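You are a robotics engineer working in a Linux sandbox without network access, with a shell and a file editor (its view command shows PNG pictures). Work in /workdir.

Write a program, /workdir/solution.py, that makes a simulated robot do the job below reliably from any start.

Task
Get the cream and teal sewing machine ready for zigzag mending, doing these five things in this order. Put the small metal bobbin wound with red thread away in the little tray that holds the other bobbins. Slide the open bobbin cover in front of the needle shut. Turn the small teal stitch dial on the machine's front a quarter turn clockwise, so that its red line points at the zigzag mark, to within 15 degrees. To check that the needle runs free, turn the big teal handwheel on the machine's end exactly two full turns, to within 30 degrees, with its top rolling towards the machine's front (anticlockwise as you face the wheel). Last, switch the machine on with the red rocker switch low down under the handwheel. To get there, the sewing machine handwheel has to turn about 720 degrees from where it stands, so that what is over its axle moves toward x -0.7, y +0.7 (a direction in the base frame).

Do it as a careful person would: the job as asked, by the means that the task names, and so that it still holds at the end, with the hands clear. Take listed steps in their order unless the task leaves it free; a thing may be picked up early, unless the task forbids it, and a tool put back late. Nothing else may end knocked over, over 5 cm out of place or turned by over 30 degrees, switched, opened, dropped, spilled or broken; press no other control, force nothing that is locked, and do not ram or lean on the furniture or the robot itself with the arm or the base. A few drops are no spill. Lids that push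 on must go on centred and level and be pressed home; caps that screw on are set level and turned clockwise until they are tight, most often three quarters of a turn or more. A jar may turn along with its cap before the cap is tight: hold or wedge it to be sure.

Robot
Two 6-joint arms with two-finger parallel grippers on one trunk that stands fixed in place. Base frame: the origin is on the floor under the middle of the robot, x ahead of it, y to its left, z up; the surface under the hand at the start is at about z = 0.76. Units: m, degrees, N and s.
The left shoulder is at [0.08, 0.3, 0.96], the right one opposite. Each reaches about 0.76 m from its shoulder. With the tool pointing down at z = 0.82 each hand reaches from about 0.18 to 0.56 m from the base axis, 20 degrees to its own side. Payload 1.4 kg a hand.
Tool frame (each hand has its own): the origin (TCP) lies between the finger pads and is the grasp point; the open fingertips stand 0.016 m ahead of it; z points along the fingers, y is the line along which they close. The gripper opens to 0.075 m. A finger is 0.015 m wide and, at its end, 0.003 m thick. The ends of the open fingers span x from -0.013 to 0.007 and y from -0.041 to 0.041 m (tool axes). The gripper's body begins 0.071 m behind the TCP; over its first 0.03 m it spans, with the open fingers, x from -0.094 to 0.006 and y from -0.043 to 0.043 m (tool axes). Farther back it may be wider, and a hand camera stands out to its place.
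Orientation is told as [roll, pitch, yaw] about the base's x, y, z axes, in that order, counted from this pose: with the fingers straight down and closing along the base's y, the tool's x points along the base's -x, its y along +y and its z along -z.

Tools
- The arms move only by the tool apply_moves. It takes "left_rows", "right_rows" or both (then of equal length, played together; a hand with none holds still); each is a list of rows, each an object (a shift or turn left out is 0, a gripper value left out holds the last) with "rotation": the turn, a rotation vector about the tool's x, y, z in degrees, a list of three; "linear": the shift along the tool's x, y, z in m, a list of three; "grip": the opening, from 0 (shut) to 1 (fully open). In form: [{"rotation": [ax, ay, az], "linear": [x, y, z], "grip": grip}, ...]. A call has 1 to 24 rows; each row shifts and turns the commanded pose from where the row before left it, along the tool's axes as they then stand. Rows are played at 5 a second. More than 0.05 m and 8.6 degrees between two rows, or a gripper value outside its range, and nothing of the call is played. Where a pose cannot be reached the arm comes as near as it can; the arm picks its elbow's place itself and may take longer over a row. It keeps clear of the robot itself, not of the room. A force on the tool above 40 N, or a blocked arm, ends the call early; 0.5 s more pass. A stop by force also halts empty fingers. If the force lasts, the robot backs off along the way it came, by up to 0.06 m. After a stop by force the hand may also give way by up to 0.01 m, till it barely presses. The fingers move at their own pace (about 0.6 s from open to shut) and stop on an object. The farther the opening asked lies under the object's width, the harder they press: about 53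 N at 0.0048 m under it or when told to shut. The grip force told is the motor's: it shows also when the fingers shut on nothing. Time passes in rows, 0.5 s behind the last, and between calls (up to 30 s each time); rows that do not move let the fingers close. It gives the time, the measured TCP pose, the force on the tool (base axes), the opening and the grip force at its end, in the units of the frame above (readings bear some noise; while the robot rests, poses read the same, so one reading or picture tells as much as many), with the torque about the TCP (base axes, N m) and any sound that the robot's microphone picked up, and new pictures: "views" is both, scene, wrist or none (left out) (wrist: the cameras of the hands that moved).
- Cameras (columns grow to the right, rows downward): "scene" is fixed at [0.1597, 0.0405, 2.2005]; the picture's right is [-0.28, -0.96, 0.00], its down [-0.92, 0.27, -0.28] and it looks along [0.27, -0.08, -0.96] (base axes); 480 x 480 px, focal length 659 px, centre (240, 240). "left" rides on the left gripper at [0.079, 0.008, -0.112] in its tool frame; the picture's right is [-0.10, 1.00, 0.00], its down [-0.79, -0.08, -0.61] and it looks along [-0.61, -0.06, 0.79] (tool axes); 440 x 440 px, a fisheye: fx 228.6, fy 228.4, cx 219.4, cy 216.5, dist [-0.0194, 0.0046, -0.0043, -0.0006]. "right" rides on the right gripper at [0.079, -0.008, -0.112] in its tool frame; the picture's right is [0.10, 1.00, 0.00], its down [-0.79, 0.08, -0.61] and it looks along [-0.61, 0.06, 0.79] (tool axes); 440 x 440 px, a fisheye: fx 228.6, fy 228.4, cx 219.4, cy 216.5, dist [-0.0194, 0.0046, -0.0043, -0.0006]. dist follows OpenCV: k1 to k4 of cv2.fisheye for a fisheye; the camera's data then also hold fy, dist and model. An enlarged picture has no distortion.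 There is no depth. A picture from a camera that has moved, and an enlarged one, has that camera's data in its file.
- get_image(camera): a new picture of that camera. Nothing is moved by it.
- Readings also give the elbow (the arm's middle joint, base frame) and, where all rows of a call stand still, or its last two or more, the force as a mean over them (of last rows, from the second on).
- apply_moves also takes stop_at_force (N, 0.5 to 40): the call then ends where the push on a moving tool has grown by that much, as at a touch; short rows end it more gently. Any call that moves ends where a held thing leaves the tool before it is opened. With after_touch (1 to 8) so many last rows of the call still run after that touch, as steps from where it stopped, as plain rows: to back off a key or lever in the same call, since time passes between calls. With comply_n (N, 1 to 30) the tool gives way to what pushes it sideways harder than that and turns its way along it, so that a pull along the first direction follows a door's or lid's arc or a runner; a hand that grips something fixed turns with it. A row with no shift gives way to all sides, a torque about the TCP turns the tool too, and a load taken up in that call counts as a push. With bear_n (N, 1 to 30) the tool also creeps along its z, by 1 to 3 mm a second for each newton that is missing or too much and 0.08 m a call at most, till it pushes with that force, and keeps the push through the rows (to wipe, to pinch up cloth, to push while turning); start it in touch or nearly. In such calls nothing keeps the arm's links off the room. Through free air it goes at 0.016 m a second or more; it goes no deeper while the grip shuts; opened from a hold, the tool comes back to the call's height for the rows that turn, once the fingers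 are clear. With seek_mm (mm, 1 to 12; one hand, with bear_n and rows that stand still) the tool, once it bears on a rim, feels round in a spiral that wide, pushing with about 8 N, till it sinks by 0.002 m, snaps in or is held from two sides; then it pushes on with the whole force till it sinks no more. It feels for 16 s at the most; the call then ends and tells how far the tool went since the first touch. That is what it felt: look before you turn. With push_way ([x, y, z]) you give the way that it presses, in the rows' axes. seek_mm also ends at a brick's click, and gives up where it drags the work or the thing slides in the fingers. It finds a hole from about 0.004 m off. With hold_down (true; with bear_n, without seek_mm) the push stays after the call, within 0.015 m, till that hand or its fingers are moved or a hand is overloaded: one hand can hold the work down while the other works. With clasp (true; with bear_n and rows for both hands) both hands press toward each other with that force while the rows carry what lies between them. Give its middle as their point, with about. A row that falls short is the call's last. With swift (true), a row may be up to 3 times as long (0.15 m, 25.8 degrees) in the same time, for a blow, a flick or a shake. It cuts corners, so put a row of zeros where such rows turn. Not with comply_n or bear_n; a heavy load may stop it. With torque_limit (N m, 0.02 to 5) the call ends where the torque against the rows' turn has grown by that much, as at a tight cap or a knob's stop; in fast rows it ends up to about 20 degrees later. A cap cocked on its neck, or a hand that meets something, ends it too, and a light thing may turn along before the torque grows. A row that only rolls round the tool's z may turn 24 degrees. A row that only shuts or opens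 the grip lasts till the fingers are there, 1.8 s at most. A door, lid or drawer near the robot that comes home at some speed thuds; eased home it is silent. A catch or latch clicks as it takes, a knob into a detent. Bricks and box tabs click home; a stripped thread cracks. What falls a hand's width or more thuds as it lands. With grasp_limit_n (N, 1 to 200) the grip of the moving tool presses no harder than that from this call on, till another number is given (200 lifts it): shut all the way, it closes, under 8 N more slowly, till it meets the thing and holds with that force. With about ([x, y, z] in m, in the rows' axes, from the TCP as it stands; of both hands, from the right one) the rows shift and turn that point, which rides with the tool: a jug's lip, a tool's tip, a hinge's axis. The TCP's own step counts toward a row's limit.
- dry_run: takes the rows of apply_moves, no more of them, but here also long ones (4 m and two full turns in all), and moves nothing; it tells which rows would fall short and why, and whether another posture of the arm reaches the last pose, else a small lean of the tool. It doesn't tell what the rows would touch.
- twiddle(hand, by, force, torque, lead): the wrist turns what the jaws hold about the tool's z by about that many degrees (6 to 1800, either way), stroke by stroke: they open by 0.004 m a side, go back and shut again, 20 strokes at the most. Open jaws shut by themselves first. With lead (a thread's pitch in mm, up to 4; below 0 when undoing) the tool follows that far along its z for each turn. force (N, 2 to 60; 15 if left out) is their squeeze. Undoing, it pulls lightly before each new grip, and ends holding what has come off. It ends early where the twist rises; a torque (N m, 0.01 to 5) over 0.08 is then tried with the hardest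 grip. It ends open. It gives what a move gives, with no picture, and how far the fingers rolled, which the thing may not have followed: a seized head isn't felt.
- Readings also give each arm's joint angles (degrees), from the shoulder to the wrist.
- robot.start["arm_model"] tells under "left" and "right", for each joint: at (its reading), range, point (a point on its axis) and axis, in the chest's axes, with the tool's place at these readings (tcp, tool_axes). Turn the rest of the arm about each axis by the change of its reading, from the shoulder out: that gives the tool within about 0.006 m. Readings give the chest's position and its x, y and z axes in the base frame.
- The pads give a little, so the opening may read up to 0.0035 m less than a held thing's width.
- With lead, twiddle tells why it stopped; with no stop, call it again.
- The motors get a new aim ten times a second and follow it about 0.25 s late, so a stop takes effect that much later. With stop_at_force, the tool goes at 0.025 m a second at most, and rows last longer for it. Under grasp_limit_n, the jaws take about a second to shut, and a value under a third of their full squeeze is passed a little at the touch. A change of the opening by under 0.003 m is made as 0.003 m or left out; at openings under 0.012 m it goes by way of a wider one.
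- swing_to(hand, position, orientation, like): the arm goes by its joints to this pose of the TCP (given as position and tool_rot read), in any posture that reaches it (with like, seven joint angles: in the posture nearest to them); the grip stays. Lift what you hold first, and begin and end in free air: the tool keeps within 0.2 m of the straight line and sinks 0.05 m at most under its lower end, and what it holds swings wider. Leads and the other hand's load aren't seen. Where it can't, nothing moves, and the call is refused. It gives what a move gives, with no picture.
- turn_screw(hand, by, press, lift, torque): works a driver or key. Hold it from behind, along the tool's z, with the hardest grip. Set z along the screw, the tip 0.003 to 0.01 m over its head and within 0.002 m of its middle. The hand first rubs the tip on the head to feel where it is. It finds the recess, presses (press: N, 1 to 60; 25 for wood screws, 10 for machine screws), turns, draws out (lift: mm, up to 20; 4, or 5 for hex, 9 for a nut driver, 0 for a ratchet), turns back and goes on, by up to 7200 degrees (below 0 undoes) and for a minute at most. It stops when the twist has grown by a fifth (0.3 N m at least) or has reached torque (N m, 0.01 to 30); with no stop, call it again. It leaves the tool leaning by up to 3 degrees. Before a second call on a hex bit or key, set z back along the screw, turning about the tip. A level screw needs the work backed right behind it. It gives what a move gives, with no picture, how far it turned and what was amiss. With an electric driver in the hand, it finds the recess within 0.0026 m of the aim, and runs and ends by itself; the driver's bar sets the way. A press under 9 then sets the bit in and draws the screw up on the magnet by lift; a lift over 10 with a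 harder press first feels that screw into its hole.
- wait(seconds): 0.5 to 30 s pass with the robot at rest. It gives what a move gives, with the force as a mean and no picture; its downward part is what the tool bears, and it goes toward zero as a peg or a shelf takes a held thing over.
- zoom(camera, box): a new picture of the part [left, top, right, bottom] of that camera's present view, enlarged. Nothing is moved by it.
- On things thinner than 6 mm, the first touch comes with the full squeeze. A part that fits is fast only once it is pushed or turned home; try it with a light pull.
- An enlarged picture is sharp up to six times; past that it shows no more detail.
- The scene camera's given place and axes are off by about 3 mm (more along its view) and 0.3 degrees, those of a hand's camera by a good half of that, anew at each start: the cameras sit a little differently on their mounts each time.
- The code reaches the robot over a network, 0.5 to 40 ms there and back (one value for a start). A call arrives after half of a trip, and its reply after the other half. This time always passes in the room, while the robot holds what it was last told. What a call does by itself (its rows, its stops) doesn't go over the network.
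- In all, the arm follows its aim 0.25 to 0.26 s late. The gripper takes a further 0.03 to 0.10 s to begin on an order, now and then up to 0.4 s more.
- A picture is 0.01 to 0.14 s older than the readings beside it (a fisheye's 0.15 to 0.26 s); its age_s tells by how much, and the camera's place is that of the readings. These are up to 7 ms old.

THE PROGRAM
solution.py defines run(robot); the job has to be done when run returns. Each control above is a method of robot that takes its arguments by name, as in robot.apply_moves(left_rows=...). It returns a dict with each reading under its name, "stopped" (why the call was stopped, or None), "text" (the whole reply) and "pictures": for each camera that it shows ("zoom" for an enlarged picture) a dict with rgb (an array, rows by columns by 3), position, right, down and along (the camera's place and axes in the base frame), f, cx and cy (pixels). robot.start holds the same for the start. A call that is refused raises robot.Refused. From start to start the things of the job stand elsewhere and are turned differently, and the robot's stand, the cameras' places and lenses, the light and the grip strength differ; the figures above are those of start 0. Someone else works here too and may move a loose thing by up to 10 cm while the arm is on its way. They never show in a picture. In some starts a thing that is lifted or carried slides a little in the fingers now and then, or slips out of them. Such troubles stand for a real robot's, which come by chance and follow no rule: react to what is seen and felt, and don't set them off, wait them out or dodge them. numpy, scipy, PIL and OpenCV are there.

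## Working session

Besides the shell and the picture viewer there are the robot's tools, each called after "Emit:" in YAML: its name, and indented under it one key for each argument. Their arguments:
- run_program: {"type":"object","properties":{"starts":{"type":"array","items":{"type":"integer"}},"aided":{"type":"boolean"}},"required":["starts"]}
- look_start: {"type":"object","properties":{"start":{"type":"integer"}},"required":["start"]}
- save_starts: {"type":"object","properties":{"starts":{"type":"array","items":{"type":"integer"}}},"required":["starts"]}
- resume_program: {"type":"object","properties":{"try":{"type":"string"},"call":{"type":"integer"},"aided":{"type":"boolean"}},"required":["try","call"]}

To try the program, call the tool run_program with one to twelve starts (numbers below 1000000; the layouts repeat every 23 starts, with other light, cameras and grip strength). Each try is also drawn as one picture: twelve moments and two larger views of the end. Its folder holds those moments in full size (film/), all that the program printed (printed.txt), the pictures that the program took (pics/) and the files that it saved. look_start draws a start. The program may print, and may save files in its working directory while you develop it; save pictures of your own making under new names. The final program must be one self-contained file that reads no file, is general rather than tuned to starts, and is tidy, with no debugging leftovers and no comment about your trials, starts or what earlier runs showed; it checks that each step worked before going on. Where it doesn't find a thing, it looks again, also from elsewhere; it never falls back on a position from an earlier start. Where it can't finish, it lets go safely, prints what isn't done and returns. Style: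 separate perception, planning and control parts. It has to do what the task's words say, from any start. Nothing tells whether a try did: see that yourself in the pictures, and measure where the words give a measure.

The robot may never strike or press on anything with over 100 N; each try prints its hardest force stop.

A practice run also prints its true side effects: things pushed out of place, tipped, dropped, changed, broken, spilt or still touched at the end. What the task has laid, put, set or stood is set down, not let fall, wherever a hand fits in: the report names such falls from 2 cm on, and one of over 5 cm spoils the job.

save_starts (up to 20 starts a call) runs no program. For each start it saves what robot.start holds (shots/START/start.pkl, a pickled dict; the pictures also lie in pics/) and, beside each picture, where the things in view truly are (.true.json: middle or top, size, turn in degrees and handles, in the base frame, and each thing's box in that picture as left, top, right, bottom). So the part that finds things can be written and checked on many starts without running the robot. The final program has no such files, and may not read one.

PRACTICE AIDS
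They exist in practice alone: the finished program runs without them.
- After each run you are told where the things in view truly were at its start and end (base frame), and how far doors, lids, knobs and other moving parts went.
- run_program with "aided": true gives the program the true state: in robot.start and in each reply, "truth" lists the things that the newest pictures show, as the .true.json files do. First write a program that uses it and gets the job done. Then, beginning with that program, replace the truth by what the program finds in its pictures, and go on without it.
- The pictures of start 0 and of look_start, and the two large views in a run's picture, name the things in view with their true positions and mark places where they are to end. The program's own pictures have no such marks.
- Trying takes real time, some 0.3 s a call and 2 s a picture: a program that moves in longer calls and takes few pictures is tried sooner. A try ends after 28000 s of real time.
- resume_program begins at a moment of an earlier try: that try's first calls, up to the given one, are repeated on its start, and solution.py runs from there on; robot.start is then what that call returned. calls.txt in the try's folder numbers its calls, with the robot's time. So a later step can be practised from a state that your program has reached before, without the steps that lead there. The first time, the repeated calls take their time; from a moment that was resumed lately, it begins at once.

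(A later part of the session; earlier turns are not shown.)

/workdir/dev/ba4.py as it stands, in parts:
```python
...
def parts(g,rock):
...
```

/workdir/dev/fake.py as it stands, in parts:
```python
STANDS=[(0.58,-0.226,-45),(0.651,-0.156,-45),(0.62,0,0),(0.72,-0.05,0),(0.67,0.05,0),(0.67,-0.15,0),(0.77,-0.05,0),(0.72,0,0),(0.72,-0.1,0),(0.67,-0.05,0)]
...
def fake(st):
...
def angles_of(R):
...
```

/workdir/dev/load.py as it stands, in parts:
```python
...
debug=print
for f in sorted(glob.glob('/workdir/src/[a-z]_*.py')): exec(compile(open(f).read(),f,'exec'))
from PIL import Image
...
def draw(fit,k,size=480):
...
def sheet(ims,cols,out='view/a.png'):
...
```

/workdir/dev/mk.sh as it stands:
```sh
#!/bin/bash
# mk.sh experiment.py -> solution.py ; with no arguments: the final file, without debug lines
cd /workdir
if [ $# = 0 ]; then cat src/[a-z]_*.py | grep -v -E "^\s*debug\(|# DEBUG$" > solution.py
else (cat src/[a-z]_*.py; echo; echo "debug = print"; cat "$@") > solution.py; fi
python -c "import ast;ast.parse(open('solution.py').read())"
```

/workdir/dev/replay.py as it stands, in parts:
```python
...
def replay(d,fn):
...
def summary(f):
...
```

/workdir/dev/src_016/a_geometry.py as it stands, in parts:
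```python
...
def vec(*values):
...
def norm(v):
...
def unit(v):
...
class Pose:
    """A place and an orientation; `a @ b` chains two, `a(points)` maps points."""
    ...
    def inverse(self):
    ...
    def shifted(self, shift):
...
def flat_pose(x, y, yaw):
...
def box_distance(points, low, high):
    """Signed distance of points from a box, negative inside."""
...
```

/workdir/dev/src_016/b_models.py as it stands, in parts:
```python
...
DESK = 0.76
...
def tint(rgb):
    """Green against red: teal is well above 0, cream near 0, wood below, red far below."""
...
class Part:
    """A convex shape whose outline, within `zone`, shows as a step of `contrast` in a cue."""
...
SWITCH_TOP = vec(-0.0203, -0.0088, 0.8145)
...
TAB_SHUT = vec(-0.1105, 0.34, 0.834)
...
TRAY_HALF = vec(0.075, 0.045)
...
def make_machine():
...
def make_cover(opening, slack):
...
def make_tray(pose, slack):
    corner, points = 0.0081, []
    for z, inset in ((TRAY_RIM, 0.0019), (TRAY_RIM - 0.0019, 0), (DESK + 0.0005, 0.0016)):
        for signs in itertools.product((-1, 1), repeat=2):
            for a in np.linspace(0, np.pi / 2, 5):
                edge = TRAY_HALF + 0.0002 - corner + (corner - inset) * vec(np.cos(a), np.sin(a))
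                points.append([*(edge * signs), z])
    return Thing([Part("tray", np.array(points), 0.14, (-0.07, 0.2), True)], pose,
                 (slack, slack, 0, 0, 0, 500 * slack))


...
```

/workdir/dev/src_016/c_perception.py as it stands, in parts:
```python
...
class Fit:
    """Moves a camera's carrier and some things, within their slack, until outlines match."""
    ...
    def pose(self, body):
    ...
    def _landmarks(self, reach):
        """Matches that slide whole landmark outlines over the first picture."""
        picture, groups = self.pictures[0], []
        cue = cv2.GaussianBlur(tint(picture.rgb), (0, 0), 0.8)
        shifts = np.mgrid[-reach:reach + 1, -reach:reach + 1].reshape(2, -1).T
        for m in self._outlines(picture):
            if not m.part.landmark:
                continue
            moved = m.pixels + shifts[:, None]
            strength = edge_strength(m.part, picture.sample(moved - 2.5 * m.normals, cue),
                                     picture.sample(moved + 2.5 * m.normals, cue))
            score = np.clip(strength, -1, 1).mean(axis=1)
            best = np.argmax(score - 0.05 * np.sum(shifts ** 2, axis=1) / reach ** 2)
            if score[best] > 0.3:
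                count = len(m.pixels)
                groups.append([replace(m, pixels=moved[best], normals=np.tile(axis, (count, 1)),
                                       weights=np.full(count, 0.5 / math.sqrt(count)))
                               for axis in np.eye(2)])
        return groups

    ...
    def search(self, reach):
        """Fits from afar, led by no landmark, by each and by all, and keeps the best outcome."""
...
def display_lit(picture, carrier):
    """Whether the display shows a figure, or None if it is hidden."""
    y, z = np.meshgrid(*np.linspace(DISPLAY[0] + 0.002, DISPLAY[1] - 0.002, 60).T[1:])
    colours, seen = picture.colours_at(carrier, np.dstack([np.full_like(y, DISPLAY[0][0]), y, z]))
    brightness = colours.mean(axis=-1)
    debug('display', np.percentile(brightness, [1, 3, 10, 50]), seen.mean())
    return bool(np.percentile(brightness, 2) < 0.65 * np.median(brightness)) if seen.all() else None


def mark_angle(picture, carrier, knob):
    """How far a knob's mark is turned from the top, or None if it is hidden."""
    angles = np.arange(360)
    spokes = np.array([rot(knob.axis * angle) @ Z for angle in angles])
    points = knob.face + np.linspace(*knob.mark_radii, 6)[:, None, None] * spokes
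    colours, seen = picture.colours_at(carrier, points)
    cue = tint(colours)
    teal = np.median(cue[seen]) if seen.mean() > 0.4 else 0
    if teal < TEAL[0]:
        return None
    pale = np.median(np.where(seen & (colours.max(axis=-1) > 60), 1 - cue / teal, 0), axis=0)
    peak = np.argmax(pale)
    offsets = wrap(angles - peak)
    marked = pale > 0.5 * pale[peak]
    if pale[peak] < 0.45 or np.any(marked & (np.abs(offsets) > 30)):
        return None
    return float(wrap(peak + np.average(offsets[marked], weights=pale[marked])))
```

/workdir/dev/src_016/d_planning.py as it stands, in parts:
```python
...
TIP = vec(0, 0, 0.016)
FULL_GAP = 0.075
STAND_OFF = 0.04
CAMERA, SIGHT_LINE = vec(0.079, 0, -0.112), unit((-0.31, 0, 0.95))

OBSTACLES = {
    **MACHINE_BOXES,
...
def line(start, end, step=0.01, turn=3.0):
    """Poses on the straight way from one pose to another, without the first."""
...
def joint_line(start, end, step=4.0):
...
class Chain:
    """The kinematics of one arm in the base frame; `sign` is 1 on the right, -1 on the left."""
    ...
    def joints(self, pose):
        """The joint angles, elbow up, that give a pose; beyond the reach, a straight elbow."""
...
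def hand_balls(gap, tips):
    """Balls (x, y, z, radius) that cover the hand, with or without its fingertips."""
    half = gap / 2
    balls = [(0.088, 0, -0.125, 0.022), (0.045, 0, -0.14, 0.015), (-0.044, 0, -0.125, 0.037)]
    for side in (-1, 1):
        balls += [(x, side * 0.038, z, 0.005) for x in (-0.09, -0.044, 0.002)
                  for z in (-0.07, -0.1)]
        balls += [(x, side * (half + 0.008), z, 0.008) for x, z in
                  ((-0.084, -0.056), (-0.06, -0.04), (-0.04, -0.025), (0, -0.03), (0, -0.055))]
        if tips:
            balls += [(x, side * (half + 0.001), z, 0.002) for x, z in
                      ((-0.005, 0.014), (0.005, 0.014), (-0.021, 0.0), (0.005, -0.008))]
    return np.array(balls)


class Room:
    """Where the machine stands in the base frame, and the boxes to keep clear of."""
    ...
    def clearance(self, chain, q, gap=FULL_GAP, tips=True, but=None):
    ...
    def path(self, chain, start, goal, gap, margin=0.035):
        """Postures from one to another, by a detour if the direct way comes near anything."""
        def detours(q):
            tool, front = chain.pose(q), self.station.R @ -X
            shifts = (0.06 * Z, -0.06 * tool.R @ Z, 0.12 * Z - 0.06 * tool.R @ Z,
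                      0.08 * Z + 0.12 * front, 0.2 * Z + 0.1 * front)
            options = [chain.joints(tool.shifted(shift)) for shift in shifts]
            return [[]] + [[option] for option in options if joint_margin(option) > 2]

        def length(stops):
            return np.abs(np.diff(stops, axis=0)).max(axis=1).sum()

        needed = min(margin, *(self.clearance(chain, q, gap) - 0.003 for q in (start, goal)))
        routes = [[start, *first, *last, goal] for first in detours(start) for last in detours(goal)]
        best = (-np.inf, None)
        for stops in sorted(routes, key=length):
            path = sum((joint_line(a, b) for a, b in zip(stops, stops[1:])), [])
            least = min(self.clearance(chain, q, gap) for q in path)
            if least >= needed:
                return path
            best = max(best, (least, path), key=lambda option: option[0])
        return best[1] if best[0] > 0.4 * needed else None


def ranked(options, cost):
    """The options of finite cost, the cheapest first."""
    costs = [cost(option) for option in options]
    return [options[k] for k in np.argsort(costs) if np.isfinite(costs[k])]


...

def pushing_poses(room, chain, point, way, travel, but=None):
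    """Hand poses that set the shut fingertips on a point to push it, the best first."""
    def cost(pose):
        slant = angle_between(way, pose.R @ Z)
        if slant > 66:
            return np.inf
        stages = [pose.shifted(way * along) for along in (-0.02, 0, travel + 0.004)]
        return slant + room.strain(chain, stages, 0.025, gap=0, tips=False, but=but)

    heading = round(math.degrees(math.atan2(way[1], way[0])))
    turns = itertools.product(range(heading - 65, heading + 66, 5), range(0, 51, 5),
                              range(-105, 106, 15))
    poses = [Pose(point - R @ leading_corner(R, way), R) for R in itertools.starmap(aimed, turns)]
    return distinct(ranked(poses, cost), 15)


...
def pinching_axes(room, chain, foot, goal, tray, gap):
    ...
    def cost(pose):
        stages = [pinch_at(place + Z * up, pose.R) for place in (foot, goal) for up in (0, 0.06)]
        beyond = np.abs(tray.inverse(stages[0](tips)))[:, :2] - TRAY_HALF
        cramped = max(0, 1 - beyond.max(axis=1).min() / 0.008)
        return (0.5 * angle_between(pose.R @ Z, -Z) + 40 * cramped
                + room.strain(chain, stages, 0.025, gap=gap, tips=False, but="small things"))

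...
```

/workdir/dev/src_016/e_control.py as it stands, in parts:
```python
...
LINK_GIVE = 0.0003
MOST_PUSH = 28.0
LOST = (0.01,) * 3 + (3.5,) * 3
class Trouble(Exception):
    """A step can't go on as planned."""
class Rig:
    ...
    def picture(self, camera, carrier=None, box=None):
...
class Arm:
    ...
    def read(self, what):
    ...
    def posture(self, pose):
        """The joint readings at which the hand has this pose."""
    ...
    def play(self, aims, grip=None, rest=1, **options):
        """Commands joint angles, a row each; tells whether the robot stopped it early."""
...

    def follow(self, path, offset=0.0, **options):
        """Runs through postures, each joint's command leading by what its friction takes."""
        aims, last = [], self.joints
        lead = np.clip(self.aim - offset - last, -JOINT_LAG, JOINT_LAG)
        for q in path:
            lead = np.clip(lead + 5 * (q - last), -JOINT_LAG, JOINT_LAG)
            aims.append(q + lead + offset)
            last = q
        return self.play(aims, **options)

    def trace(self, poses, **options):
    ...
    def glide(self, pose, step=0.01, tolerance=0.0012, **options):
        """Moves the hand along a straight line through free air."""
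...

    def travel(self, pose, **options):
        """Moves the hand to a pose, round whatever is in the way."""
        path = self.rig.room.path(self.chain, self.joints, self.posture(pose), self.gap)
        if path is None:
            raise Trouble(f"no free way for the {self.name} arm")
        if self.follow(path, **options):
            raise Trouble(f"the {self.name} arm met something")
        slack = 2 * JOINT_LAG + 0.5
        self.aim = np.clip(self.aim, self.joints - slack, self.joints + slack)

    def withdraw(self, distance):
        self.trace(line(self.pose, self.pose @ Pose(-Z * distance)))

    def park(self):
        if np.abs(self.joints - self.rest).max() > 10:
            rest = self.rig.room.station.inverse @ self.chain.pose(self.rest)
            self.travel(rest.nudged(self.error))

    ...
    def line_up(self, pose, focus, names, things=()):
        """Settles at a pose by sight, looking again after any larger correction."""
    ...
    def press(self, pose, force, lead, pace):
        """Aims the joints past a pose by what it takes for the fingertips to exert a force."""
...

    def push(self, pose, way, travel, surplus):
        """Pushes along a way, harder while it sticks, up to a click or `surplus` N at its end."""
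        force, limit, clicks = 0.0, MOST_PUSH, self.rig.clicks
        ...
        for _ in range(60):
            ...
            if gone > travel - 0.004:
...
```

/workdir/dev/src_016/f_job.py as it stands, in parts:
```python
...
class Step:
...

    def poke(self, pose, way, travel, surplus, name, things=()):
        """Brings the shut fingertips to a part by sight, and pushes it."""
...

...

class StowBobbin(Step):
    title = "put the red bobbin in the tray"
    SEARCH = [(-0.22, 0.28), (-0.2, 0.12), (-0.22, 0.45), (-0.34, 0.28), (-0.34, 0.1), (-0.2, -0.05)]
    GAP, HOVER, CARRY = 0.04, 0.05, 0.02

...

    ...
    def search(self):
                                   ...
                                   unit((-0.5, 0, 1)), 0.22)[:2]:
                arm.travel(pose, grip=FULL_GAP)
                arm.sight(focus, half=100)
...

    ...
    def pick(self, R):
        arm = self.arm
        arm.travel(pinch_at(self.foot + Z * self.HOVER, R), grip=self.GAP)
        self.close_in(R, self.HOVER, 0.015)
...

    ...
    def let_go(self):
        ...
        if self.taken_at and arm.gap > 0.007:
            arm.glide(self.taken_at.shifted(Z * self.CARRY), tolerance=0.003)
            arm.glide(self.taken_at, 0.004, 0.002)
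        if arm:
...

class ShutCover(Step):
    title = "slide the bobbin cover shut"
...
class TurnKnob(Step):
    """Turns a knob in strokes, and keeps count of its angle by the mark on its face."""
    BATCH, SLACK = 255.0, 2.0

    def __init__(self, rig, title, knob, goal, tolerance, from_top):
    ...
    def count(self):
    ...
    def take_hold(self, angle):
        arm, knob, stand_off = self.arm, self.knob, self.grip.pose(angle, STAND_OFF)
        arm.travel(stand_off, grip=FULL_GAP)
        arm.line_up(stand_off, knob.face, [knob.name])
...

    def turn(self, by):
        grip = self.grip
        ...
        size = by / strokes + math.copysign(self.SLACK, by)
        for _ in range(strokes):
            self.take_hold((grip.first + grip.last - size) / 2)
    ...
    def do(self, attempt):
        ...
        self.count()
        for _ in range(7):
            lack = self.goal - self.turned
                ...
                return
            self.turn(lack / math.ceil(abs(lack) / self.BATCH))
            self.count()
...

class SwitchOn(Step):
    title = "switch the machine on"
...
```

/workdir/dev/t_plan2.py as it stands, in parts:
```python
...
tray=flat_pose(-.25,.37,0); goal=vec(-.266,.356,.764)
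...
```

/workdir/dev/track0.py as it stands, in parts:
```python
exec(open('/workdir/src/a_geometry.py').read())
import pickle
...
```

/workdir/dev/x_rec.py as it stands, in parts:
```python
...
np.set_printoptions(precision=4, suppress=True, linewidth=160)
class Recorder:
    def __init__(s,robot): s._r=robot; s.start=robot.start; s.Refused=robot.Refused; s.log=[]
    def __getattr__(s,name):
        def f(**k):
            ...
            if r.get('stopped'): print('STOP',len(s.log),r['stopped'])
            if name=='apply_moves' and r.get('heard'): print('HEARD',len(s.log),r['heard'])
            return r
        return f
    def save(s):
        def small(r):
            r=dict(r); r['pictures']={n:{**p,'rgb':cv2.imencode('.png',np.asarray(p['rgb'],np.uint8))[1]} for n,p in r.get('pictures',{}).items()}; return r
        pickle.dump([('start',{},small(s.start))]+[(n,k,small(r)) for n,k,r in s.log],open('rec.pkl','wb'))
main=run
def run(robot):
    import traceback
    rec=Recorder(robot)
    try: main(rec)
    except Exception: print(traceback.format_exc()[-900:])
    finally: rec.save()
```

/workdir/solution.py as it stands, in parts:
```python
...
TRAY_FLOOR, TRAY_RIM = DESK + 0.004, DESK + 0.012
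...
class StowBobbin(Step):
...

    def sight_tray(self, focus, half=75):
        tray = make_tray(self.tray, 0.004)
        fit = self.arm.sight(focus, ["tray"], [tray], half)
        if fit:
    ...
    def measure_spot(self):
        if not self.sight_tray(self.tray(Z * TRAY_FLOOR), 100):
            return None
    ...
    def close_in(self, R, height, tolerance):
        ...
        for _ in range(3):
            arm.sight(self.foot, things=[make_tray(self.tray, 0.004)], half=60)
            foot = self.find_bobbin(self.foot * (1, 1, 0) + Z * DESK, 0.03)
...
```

View /workdir/view/a.png

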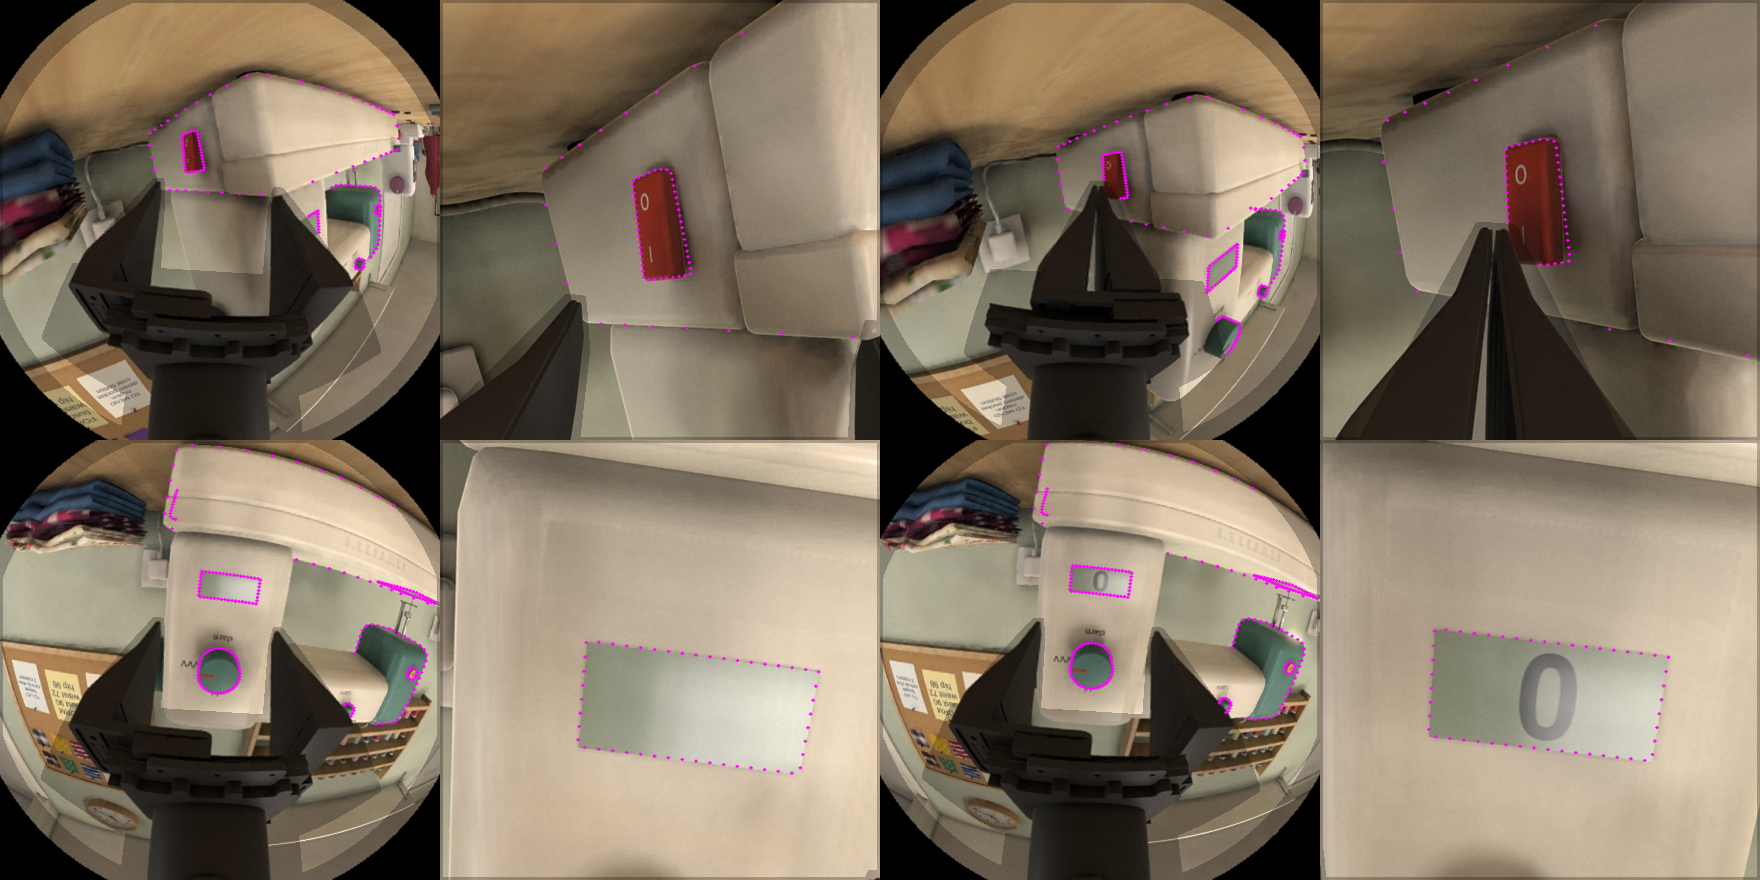

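```bash
cd /workdir && cat > dev/ed.py <<'EOF'
B,C,D,E,F=['/workdir/src/'+n for n in('b_models.py','c_perception.py','d_planning.py','e_control.py','f_job.py')]; A='/workdir/src/a_geometry.py'
def sub(path, old, new):
    s=open(path).read(); assert s.count(old)==1, (path, s.count(old), old); open(path,'w').write(s.replace(old,new))
def span(path, first, last, new):
    s=open(path).read(); a=s.index(first); b=s.index(last,a) if last else len(s); open(path,'w').write(s[:a]+new+s[b:])
EOF
python - <<'EOF'
exec(open('/workdir/dev/ed.py').read())
sub(B,'''Part("tray", np.array(points), 0.14, (-0.07, 0.2), True)], pose,''','''Part("tray", np.array(points), 0.18, (-0.22, 0.15), True, blueness)], pose,''')
sub(C,'''        cue = cv2.GaussianBlur(tint(picture.rgb), (0, 0), 0.8)
''','')
sub(C,'''            moved = m.pixels + shifts[:, None]
''','''            cue = cv2.GaussianBlur(m.part.cue(picture.rgb), (0, 0), 0.8)
            moved = m.pixels + shifts[:, None]
''')
span(C,'    brightness = colours.mean(axis=-1)','\n\ndef mark_angle','''    brightness = cv2.GaussianBlur(colours.mean(axis=-1), (0, 0), 0.8)
    ground = cv2.morphologyEx(brightness, cv2.MORPH_CLOSE, np.ones((1, 11), np.uint8))
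    ink = 1 - brightness[:, 6:-6] / ground[:, 6:-6]
    debug('display', np.percentile(ink, [90, 95, 98]), seen.mean())
    return bool(np.percentile(ink, 95) > 0.07) if seen.all() else None
''')
# planning
span(D,'        needed = min(margin,','\n\ndef ranked','''        ends = [(chain.pose(q)(TIP), self.clearance(chain, q, gap)) for q in (start, goal)]

        def shortfall(q):
            """How far the clearance falls under the margin, or what the ends leave of it."""
            tip = chain.pose(q)(TIP)
            needed = min(margin, *(free + 0.25 * norm(tip - end) for end, free in ends))
            return needed - self.clearance(chain, q, gap)

        routes = [[start, *up, *down, goal] for up in detours(start) for down in detours(goal)]
        best = (0.4 * margin, None)
        for stops in sorted(routes, key=length):
            path = sum((joint_line(a, b) for a, b in zip(stops, stops[1:])), [])
            worst = max(map(shortfall, path))
            if worst < 0.004:
                return path
            best = min(best, (worst, path), key=lambda option: option[0])
        return best[1]
''')
sub(D,'''    balls = [(0.088, 0, -0.125, 0.022), (0.045''','''    balls = [CAMERA_BALL, (0.045''')
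sub(D,'''unit((-0.31, 0, 0.95))
''','''unit((-0.31, 0, 0.95))
CAMERA_BALL = (0.088, 0, -0.125, 0.022)
''')
sub(D,'''        stages = [pose.shifted(way * along) for along in (-0.02, 0, travel + 0.004)]
''','''        stages = [*push_approach(pose, way), pose, pose.shifted(way * (travel + 0.004))]
''')
sub(D,'''def pushing_poses(''','''def push_approach(pose, way):
    """The poses that lead up to a push: where to look from, and where the run-up begins."""
    return pose.shifted(0.03 * Z - STAND_OFF * way), pose.shifted(-0.022 * way)


def pushing_poses(''')
sub(D,'''        cramped = max(0, 1 - beyond.max(axis=1).min() / 0.008)
''','''        cameras = tray.inverse([stage(CAMERA_BALL[:3]) for stage in stages])
        headroom = box_distance(cameras, (*-TRAY_HALF, 0), (*TRAY_HALF, DESK + 0.017)).min()
        cramped = (max(0, 1 - beyond.max(axis=1).min() / 0.008)
                   + 2 * max(0, 1 - (headroom - CAMERA_BALL[3]) / 0.015))
''')
# control
sub(E,'''    def travel(self, pose, **options):
        """Moves the hand to a pose, round whatever is in the way."""
        path = self.rig.room.path(self.chain, self.joints, self.posture(pose), self.gap)
        if path is None:
            raise Trouble(f"no free way for the {self.name} arm")
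        if self.follow(path, **options):
''','''    def travel(self, pose, gap=FULL_GAP):
        """Moves the hand to a pose, round whatever is in the way."""
        path = self.rig.room.path(self.chain, self.joints, self.posture(pose), gap)
        if path is None:
            raise Trouble(f"no free way for the {self.name} arm")
        if self.follow(path, grip=gap):
''')
span(E,'    def withdraw(self','    def park','')
sub(E,'''    def follow(self, path, offset=0.0, **options):''','''    def follow(self, path, **options):''')
sub(E,'self.aim - offset - last','self.aim - last')
sub(E,'q + lead + offset','q + lead')
span(E,'    def push(self',None,'''    def run_up(self, pose, way):
        """Nears a pose in steps, so that each joint's lead settles to what its friction takes."""
        self.trace([pose.shifted(way * (way @ (self.tip - pose(TIP)) + 0.003))])
        for along in np.linspace(way @ (self.tip - pose(TIP)), -0.003, 6)[1:]:
            if self.play([self.aim + self.posture(pose.shifted(way * along)) - self.joints]):
                raise Trouble(f"the {self.name} hand met something")
            debug('  R', ((self.tip - pose(TIP)) * 1e3).round(1), (self.aim - self.joints).round(1))

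    def push(self, pose, way, travel, surplus):
        """Pushes along a way, harder while it sticks, up to a click or `surplus` N at its end."""
        force, limit, clicks = 0.0, MOST_PUSH, self.rig.clicks
        self.run_up(pose, way)
        gone, lead = way @ (self.tip - pose(TIP)), self.aim - self.joints
        for _ in range(60):
            if self.rig.clicks > clicks or force >= limit or gone > travel + 0.008:
                break
            before, step = gone, 0.004 if 0 < gone < travel - 0.01 else 0.002
            if self.press(pose.shifted(way * (gone + step)), way * force, lead, 0.3):
                break
            gone = way @ (self.tip - pose(TIP)) - LINK_GIVE * force
            debug('  N', round(force,1), ((self.tip - pose(TIP)) * 1e3).round(1))
            if gone > travel - 0.004:
                limit = min(limit, force + surplus)
            stuck = np.clip(1 - (gone - before) / step, -1, 1)
            force = max(0.0, force + stuck * (1.2 + 0.15 * force))
        self.press(pose.shifted(way * (gone - 0.008)), way * 0.0, 0.0, 1.0)
''')
# job
span(F,'    def poke(self','class StowBobbin','''
class PushStep(Step):
    """A step that pushes a part of the machine with the shut fingertips."""

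    def __init__(self, rig):
        super().__init__(rig)
        self.way_out = None

    def poke(self, pose, way, travel, surplus, name, things=()):
        arm, point = self.arm, pose(TIP)
        stand_off, start = push_approach(pose, way)
        arm.travel(stand_off, 0)
        self.way_out = stand_off
        arm.line_up(stand_off, point, [name], things)
        arm.glide(start, tolerance=0.002)
        arm.line_up(start, point, [name], things)
        arm.push(pose, way, travel, surplus)
        arm.trace(line(arm.pose, start))
        self.let_go()

    def let_go(self):
        if self.way_out:
            self.arm.trace(line(self.arm.pose, self.way_out))
            self.way_out = None


''')
sub(F,'class ShutCover(Step)','class ShutCover(PushStep)')
sub(F,'class SwitchOn(Step)','class SwitchOn(PushStep)')
sub(F,'0.04, 0.05, 0.02','0.04, 0.05, 0.035')
sub(F,'arm.travel(pose, grip=FULL_GAP)','arm.travel(pose)')
sub(F,'R), grip=self.GAP)','R), self.GAP)')
sub(F,'arm.travel(stand_off, grip=FULL_GAP)','arm.travel(stand_off)')
sub(F,'''            arm.glide(self.taken_at.shifted(Z * self.CARRY), tolerance=0.003)
''','''            above = self.taken_at.shifted(Z * self.CARRY)
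            arm.glide(Pose(vec(*arm.pose.p[:2], above.p[2]), above.R), tolerance=0.003)
            arm.glide(above, tolerance=0.003)
''')
sub(F,'    BATCH, SLACK = 255.0, 2.0\n','    BATCH = 240.0\n')
span(F,'    def turn(self, by):','        for _ in range(strokes)','''    def turn(self, lack):
        """Turns by what is lacking if one stroke does that, or else by a countable part of it."""
        grip, span = self.grip, self.grip.last - self.grip.first
        by = lack if abs(lack) <= span else min(0.85 * lack, self.BATCH)
        strokes = math.ceil(abs(by) / span)
        size = by / strokes
''')
sub(F,'self.turn(lack / math.ceil(abs(lack) / self.BATCH))','self.turn(lack)')
sub(F,'for _ in range(7):','for _ in range(8):')
EOF
python dev/t_plan2.py; cat > dev/t_push.py <<'EOF'
exec(open('/workdir/dev/load.py').read()); exec(open('dev/fake.py').read())
for st in STANDS:
    room=Room(flat_pose(*st)); out=[]
    for ch,P,way,tr,but in((Chain(-1),TAB_SHUT-X*.042,X,.042,'cover'),(Chain(1),SWITCH_TOP,Y,0,None)):
        L=pushing_poses(room,ch,P,way,tr,but)
        p=L[0]; S=[*push_approach(p,way),p,p.shifted(way*(tr+.004))]; Q=[ch.joints(room.station@s) for s in S]
        out.append((len(L),angles_of(p.R),[round(room.clearance(ch,q,0,False,but)*1e3) for q in Q],round(min(map(joint_margin,Q))),round(min(q[2] for q in Q))))
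    print(st,*out)
EOF
python dev/t_push.py
```

```text
(0.58, -0.226, -45) [((40, 60), 37, 4), ((80, 50), 40, 4), ((10, 50), 39, 4), ((40, 60), 37, 4), ((40, 60), 37, 4), []] [(0, 5, 75), (0, 5, 90)]
(0.651, -0.156, -45) [((40, 45), 35, 4), ((60, 45), 30, 4), ((30, 45), 23, 3), ((40, 45), 35, 4), ((40, 45), 35, 4), []] [(10, 10, 90), (10, 5, 75)]
(0.62, 0, 0) [((-100, 90), 15, 4), ((-100, 90), 15, 4), ((0, 55), 22, 4), ((-100, 90), 15, 4), ((-100, 90), 15, 4), ((-40, 40), 27, 1)] [(-5, 20, -60), (-5, 25, -45)]
(0.72, -0.05, 0) [((-100, 90), 24, 4), ((-100, 90), 24, 4), ((0, 55), 44, 4), ((-100, 90), 24, 4), ((-100, 90), 24, 4), ((-40, 40), 41, 1)] [(5, 15, 60), (-5, 15, -60)]
(0.67, 0.05, 0) [((-90, 90), 18, 4), ((-90, 90), 18, 4), ((0, 55), 37, 4), ((-90, 90), 18, 4), ((-90, 90), 18, 4), ((-40, 40), 41, 1)] [(-5, 15, -60), (0, 20, -75)]
(0.67, -0.15, 0) [((-100, 90), 35, 4), ((-100, 90), 40, 4), ((0, 55), 36, 4), ((-100, 90), 40, 4), ((60, 90), 23, 4), ((-40, 40), 25, 1)] [(5, 15, 60), (5, 15, 75)]
(0.77, -0.05, 0) [((90, 90), 19, 4), ((-100, 90), 23, 4), ((0, 55), 56, 4), ((-100, 90), 23, 4), ((80, 90), 19, 4), ((-40, 40), 51, 1)] [(5, 10, 75), (0, 15, -90)]
(0.72, 0, 0) [((-100, 90), 16, 4), ((-100, 90), 16, 4), ((0, 55), 46, 4), ((-100, 90), 16, 4), ((-100, 90), 16, 4), ((-40, 40), 46, 1)] [(0, 15, -60), (0, 15, -75)]
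(0.72, -0.1, 0) [((-100, 90), 31, 4), ((-100, 90), 31, 4), ((0, 55), 45, 4), ((-100, 90), 31, 4), ((70, 90), 21, 4), ((-40, 40), 38, 1)] [(0, 15, 60), (0, 15, 75)]
(0.67, -0.05, 0) [((-100, 90), 24, 4), ((-100, 90), 24, 4), ((0, 55), 32, 4), ((-100, 90), 24, 4), ((-100, 90), 24, 4), ((-40, 40), 30, 1)] [(0, 20, -60), (0, 20, 60)]
(0.58, -0.226, -45) (4, (0, 5, 75), [52, 22, 22, 22], 27, 70) (4, (45, 25, 30), [17, 18, 19, 19], 36, 130)
(0.651, -0.156, -45) (4, (10, 10, 90), [60, 30, 30, 30], 21, 38) (4, (45, 25, 30), [17, 18, 19, 19], 49, 106)
(0.62, 0, 0) (4, (-5, 20, -60), [69, 39, 39, 27], 12, 144) (4, (45, 25, 30), [17, 18, 19, 19], 60, 93)
(0.72, -0.05, 0) (4, (5, 15, 60), [56, 26, 26, 26], 14, 122) (3, (45, 25, 30), [17, 18, 19, 19], 41, 57)
(0.67, 0.05, 0) (4, (-5, 15, -60), [56, 26, 26, 26], 13, 129) (4, (45, 25, 30), [17, 18, 19, 19], 50, 66)
(0.67, -0.15, 0) (4, (5, 15, 60), [56, 26, 26, 26], 16, 127) (4, (45, 25, 30), [17, 18, 19, 19], 46, 84)
(0.77, -0.05, 0) (4, (5, 10, 75), [59, 29, 29, 29], 11, 109) (2, (30, 25, 30), [19, 11, 11, 11], 19, 35)
(0.72, 0, 0) (4, (0, 15, -60), [57, 27, 27, 27], 14, 122) (4, (45, 25, 30), [17, 18, 19, 19], 32, 48)
(0.72, -0.1, 0) (4, (0, 15, 60), [57, 27, 27, 27], 16, 121) (4, (45, 25, 30), [17, 18, 19, 19], 45, 61)
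(0.67, -0.05, 0) (4, (0, 20, -60), [69, 39, 39, 33], 15, 136) (4, (45, 25, 30), [17, 18, 19, 19], 56, 80)
```

```bash
cd /workdir && python - <<'EOF'
exec(open('/workdir/dev/ed.py').read())
sub(E,'''    def travel(self, pose, gap=FULL_GAP):
        """Moves the hand to a pose, round whatever is in the way."""
        path = self.rig.room.path(self.chain, self.joints, self.posture(pose), gap)
''','''    def travel(self, pose, gap=None):
        """Moves the hand to a pose, round whatever is in the way, and sets the gap as it leaves."""
        path = self.rig.room.path(self.chain, self.joints, self.posture(pose),
                                  self.gap if gap is None else gap)
''')
sub(F,'arm.travel(pose)','arm.travel(pose, FULL_GAP)')
sub(F,'arm.travel(stand_off)','arm.travel(stand_off, FULL_GAP)')
EOF
cat > dev/t_refit.py <<'EOF'
"t_refit.py run_dir lo:hi [calls to draw]: redoes a recorded run's fits with the present sources"
import sys,io,contextlib
old={'sys':sys}; argv=sys.argv[:]; sys.argv=argv[:3]
with contextlib.redirect_stdout(io.StringIO()): exec(open('/workdir/dev/r3.py').read(),old)
exec(open('/workdir/dev/replay.py').read()); ims=[]
for c,f in old['last'].items():
    things=[make_machine()]
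    for t in f.things[1:]:
        things.append(make_tray(Pose(t.pose.p,t.pose.R),t.slack[0]) if t.parts[0].name=='tray' else make_cover(-t.pose.p[0],t.slack[0]))
    if c==0: continue
    g=Fit(f.pictures,f.carrier,things); doubt=min(1.0,max(b.slack[0] for b in g.bodies)/LOST[0]); g.search(round(30*doubt)+4)
    rel=''
    if len(things)>1: rel=((g.pose(things[1]).inverse@g.pose(g.carrier))(TIP)*1e3).round(1),((f.pose(f.things[1]).inverse@f.pose(f.carrier))(TIP)*1e3).round(1)
    print(c,summary(g),*rel)
    if str(c) in argv[3:]: ims+=[draw(g,j,440) for j in range(2)]
if ims: sheet(ims,4)
EOF
python dev/t_refit.py runs/016_start26 0:156 23 31 54 76 91 139 | cut -c1-230
```

```text
7 bed:10/0.36 dial:23/0.79 display:34/0.97 head:10/0.91 plate:37/0.79 slider:19/1.00 state [-0.1  0.9 -0.5 -2.3  0.5  0.1]
11 bed:26/0.79 head:20/0.77 plate:36/0.97 state [-0.6 -0.7 -0.4  0.6 -0.2  1.1]
14 bed:14/0.64 button:14/1.00 head:18/0.86 plate:39/0.95 slider:12/0.92 tray:93/0.97 state [ 0.3 -0.1 -0.3  0.1 -0.6 -0.  -0.3 -0.4 -0. ] [-15.3 -30.1 817. ] [-15.3 -30.1 817. ]
23 bed:12/0.55 head:3/0.25 plate:27/0.61 slider:14/0.93 tray:51/0.69 state [ 0.7  0.1  0.2  0.2 -0.4 -0.4  0.1  0.1  0.3] [ 23.  -71.  821.4] [ 23.7 -70.3 821.4]
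31 bed:7/0.50 head:3/0.30 plate:0/0.00 tray:25/0.41 state [-0.2  0.5  0.   0.   0.1  0.  -0.2 -0.5 -1.1] [ 19.7 -68.3 779.3] [ 21.2 -60.2 779.1]
38 bed:7/0.47 head:2/0.20 plate:1/0.07 tray:32/0.51 state [-0.6  0.6 -0.6 -0.3  0.5  0.4 -0.3 -0.2 -0.4] [ 23.  -66.7 780.3] [ 24.7 -56.7 779.9]
54 bed:2/0.09 button:7/0.88 head:6/0.22 plate:12/0.29 tray:44/0.61 state [-5.1 -1.9  0.9 -1.5  2.2 -1.2 -4.4  0.3 -2.2] [-11.4 -21.7 785.8] [-14.  -21.7 786.5]
62 bed:23/0.88 head:11/1.00 state [-0.3 -0.7 -0.5 -0.   0.4  0.8]
65 bed:14/0.64 button:14/1.00 head:20/1.00 plate:41/0.95 slider:8/0.89 tray:94/0.99 state [-0.5  0.8  0.2 -0.2  0.  -0.4 -0.6  0.5 -0.7] [-21.1 -27.2 817.2] [-21.  -27.2 817.1]
70 bed:17/0.61 plate:3/0.43 slider:1/0.20 tray:62/0.94 state [ 1.2 -0.4  0.2  0.1 -0.1  0.   0.5 -0.8  0.8] [ 27.7 -78.5 818.6] [ 27.8 -75.7 818.7]
76 bed:13/0.50 slider:9/0.75 tray:30/0.51 state [-1.4  0.7  0.4 -0.2  0.1 -1.6 -0.2  0.3 -0.3] [ 20.2 -73.9 777.9] [ 22.1 -64.4 776.9]
91 bed:10/0.45 head:2/0.25 plate:3/0.09 slider:9/0.82 tray:57/0.75 state [-1.4  0.9  2.2 -0.7  0.  -1.1 -0.3  0.3 -0.5] [-19.3 -11.6 786.1] [-19.9 -11.7 786.3]
103 bed:24/0.96 head:9/0.90 state [-0.6 -0.7 -0.7  0.4  0.1  1. ]
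106 bed:14/0.52 button:10/1.00 dial:5/1.00 head:17/1.00 plate:48/1.00 slider:4/0.67 tray:74/0.82 state [-0.5  0.9  0.4 -0.3  0.1 -0.6 -0.6  0.8 -0.7] [-26.5 -19.6 818.8] [-26.5 -19.6 818.9]
115 bed:21/0.70 dial:25/0.93 display:25/0.93 plate:26/0.74 tray:57/0.89 state [ 0.3 -0.3  0.4 -0.4  0.3 -0.5  0.   0.6 -0.1] [ -4.8 -47.8 825.2] [ -5.  -47.8 825.5]
120 bed:13/0.48 dial:15/1.00 display:23/0.88 plate:5/0.29 tray:46/0.71 state [-1.8  0.3 -0.   0.3 -0.6  0.6 -1.8  0.6  0.3] [ -2.7 -36.8 778.1] [ -3.7 -36.8 778.4]
139 bed:14/0.44 dial:14/1.00 display:21/0.88 plate:0/0.00 tray:69/0.87 state [-0.2 -0.4 -0.5 -0.5  0.1  0.1 -1.7  0.5  0.4] [-10.3 -12.2 789.1] [-11.7 -12.3 789. ]
146 bed:17/0.50 dial:15/1.00 display:21/0.88 plate:0/0.00 tray:71/0.87 state [ 0.3 -0.9  0.7 -0.1  0.  -0.1 -0.4 -0.2  0. ] [-12.8  -7.  791.7] [-13.6  -7.3 791.3]
155 bed:16/0.64 button:13/1.00 dial:8/0.80 head:18/1.00 plate:43/1.00 slider:5/0.71 state [ 0.2  0.7 -0.6  0.4 -0.1  0.3]
```

View /workdir/view/a.png

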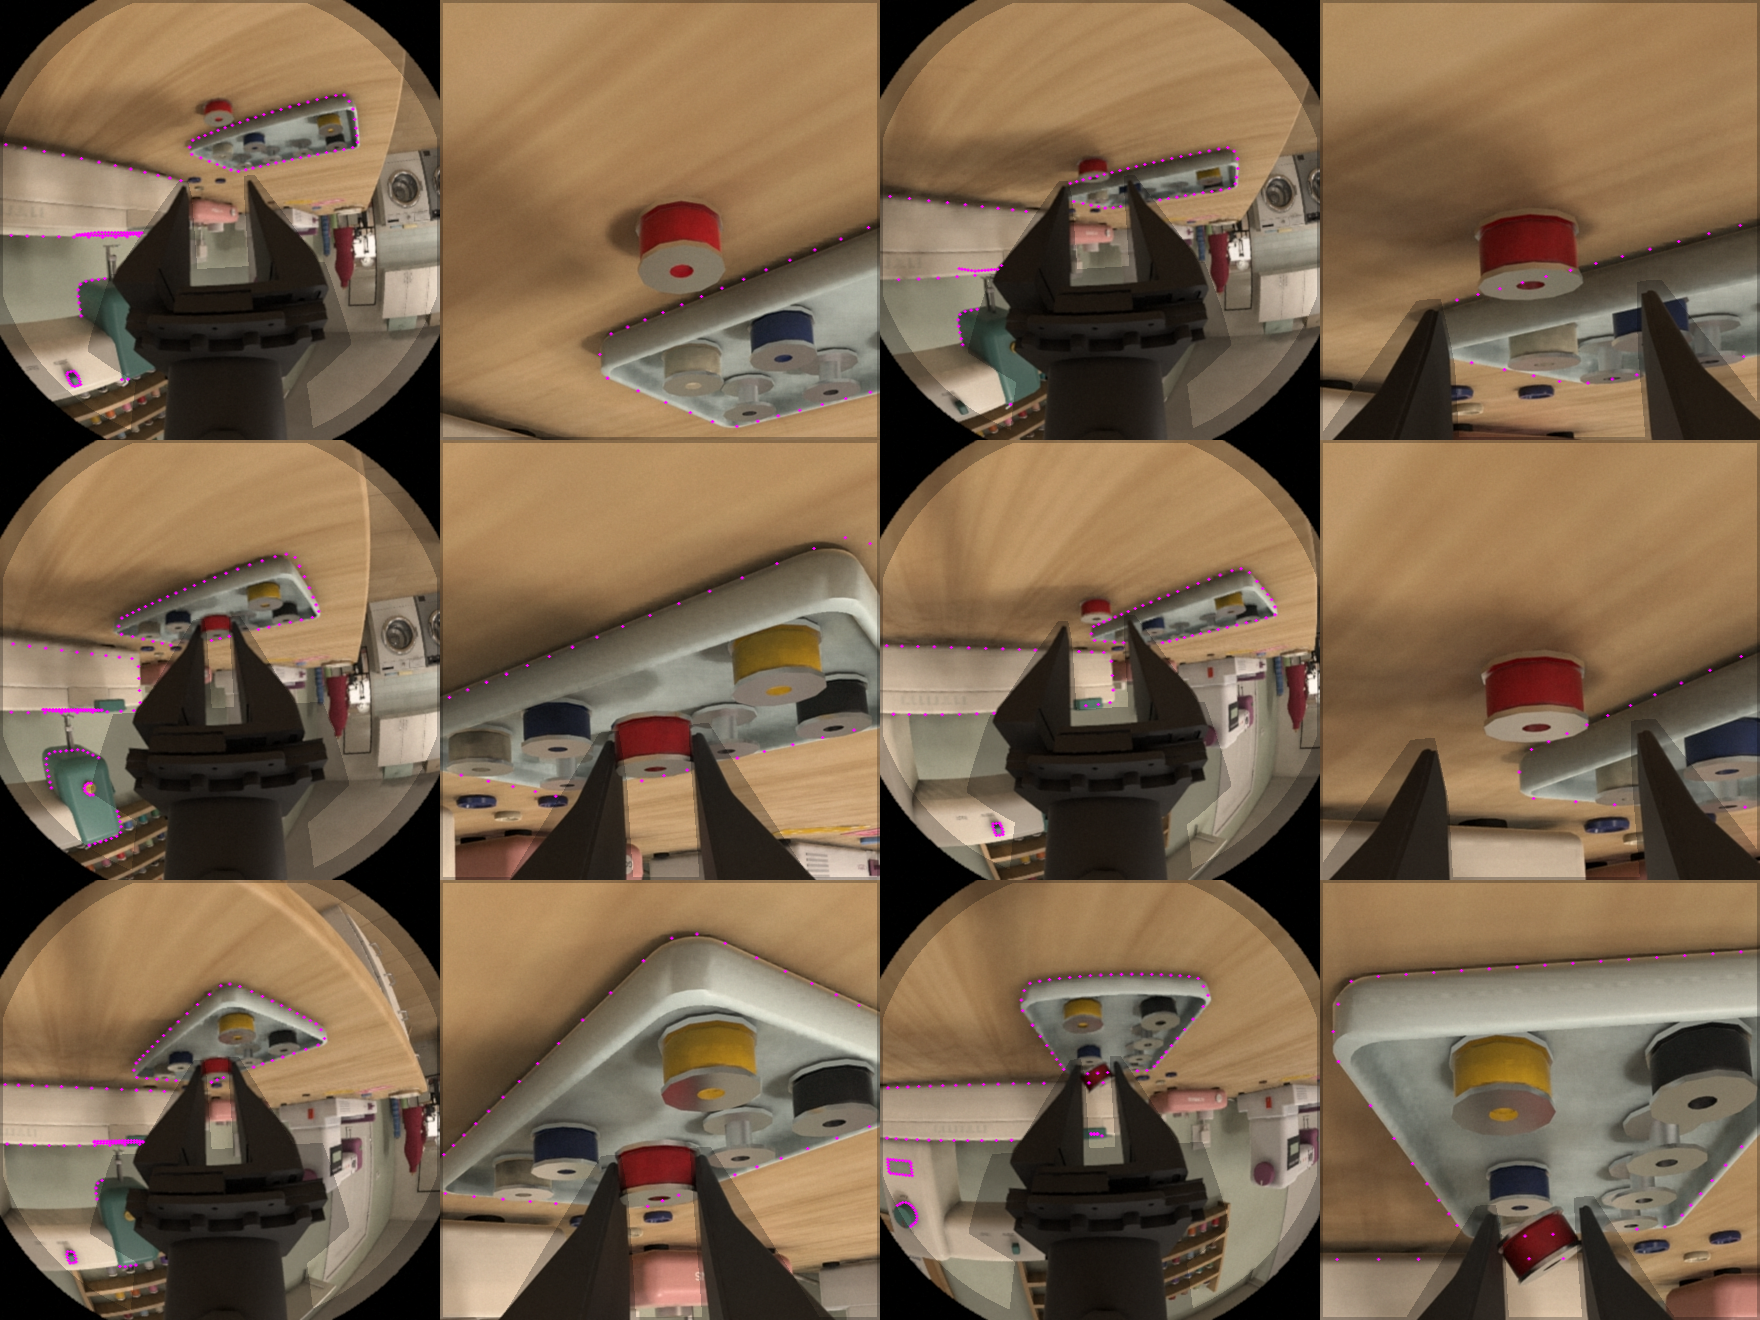

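```bash
cd /workdir && python - <<'EOF'
exec(open('/workdir/dev/ed.py').read())
sub(F,'''    def sight_tray(self, focus, half=75):
        tray = make_tray(self.tray, 0.004)
''','''    def sight_tray(self, focus, slack=0.0015, half=75):
        tray = make_tray(self.tray, slack)
''')
sub(F,'self.sight_tray(self.tray(Z * TRAY_FLOOR), 100)','self.sight_tray(self.tray(Z * TRAY_FLOOR), 0.004, 100)')
sub(F,'things=[make_tray(self.tray, 0.004)], half=60','things=[make_tray(self.tray, 0.0015)], half=60')
EOF
sed -i 's/,t.slack\[0\]) if t.parts/,min(t.slack[0],.0015)) if t.parts/' dev/t_refit.py; python dev/t_refit.py runs/016_start26 20:92 | cut -c1-230
cat >> dev/x_rec.py <<'EOF'
EOF
python - <<'EOF'
s=open('/workdir/dev/x_rec.py').read()
if 'LOG' not in s:
    s=s.replace("class Recorder:","LOG=[]\ndef debug(*a): LOG.append(' '.join(map(str,a)))\n_print=print\ndef print(*a): debug(*a); _print(*a)\nclass Recorder:",1)
    s=s.replace("if name=='apply_moves' and r.get('heard'): print(","if name=='apply_moves' and r.get('heard'): debug(")
    s=s.replace("    def save(s):\n","    def save(s):\n        open('log.txt','w').write('\\n'.join(LOG)+'\\n')\n")
    s=s.replace("    rec=Recorder(robot)\n","    rec=Recorder(robot)\n    global debug\n    debug=lambda *a: LOG.append('%4d '%len(rec.log)+' '.join(map(str,a)))\n")
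    open('/workdir/dev/x_rec.py','w').write(s)
EOF
dev/mk.sh dev/x_rec.py && tail -32 solution.py
```

```text
23 bed:12/0.55 head:3/0.25 plate:27/0.61 slider:14/0.93 tray:52/0.70 state [ 0.7  0.1  0.2  0.2 -0.4 -0.4  0.3  0.2  0.8] [ 23.1 -71.  821.4] [ 23.7 -70.3 821.4]
31 bed:8/0.57 head:3/0.30 plate:0/0.00 tray:30/0.50 state [-0.2  0.6 -0.   0.2  0.1  0.1 -0.5 -0.6 -1.5] [ 18.4 -69.3 779.1] [ 21.2 -60.2 779.1]
38 bed:7/0.47 head:2/0.20 plate:1/0.06 tray:32/0.51 state [-0.4  0.8 -0.6 -0.2  0.4  0.4 -0.6 -0.3 -0.8] [ 22.6 -66.8 780.2] [ 24.7 -56.7 779.9]
54 bed:4/0.18 button:6/0.75 head:5/0.19 plate:7/0.17 tray:42/0.59 state [-3.4 -2.5  1.1 -1.8  2.1 -0.5 -7.6  0.2 -3.4] [-13.4 -22.1 786.2] [-14.  -21.7 786.5]
62 bed:23/0.88 head:11/1.00 state [-0.3 -0.7 -0.5 -0.   0.4  0.8]
65 bed:14/0.64 button:14/1.00 head:20/1.00 plate:41/0.95 slider:8/0.89 tray:94/0.99 state [-0.5  0.7  0.2 -0.2  0.  -0.4 -1.5  1.1 -1.8] [-21.1 -27.2 817.1] [-21.  -27.2 817.1]
70 bed:17/0.61 plate:4/0.50 slider:1/0.20 tray:61/0.92 state [ 1.1 -0.3  0.2  0.  -0.1 -0.1  1.3 -1.1  1.5] [ 27.7 -78.6 818.9] [ 27.8 -75.7 818.7]
76 bed:13/0.50 slider:9/0.75 tray:31/0.53 state [-1.3  0.6  0.4 -0.2  0.  -1.4 -0.5  0.5 -0.4] [ 20.1 -73.8 777.8] [ 22.1 -64.4 776.9]
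91 bed:10/0.45 head:2/0.25 plate:2/0.06 slider:9/0.82 tray:57/0.75 state [-1.3  0.9  2.3 -0.8  0.1 -1.2 -0.5  0.8 -1.5] [-19.5 -11.6 786.2] [-19.9 -11.7 786.3]

debug = print

import pickle
np.set_printoptions(precision=4, suppress=True, linewidth=160)
LOG=[]
def debug(*a): LOG.append(' '.join(map(str,a)))
_print=print
def print(*a): debug(*a); _print(*a)
class Recorder:
    def __init__(s,robot): s._r=robot; s.start=robot.start; s.Refused=robot.Refused; s.log=[]
    def __getattr__(s,name):
        def f(**k):
            r=getattr(s._r,name)(**k); s.log.append((name,k,r))
            if r.get('stopped'): print('STOP',len(s.log),r['stopped'])
            if name=='apply_moves' and r.get('heard'): debug('HEARD',len(s.log),r['heard'])
            return r
        return f
    def save(s):
        open('log.txt','w').write('\n'.join(LOG)+'\n')
        def small(r):
            r=dict(r); r['pictures']={n:{**p,'rgb':cv2.imencode('.png',np.asarray(p['rgb'],np.uint8))[1]} for n,p in r.get('pictures',{}).items()}; return r
        pickle.dump([('start',{},small(s.start))]+[(n,k,small(r)) for n,k,r in s.log],open('rec.pkl','wb'))
main=run
def run(robot):
    import traceback
    rec=Recorder(robot)
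    global debug
    debug=lambda *a: LOG.append('%4d '%len(rec.log)+' '.join(map(str,a)))
    try: main(rec)
    except Exception: print(traceback.format_exc()[-900:])
    finally: rec.save()
```

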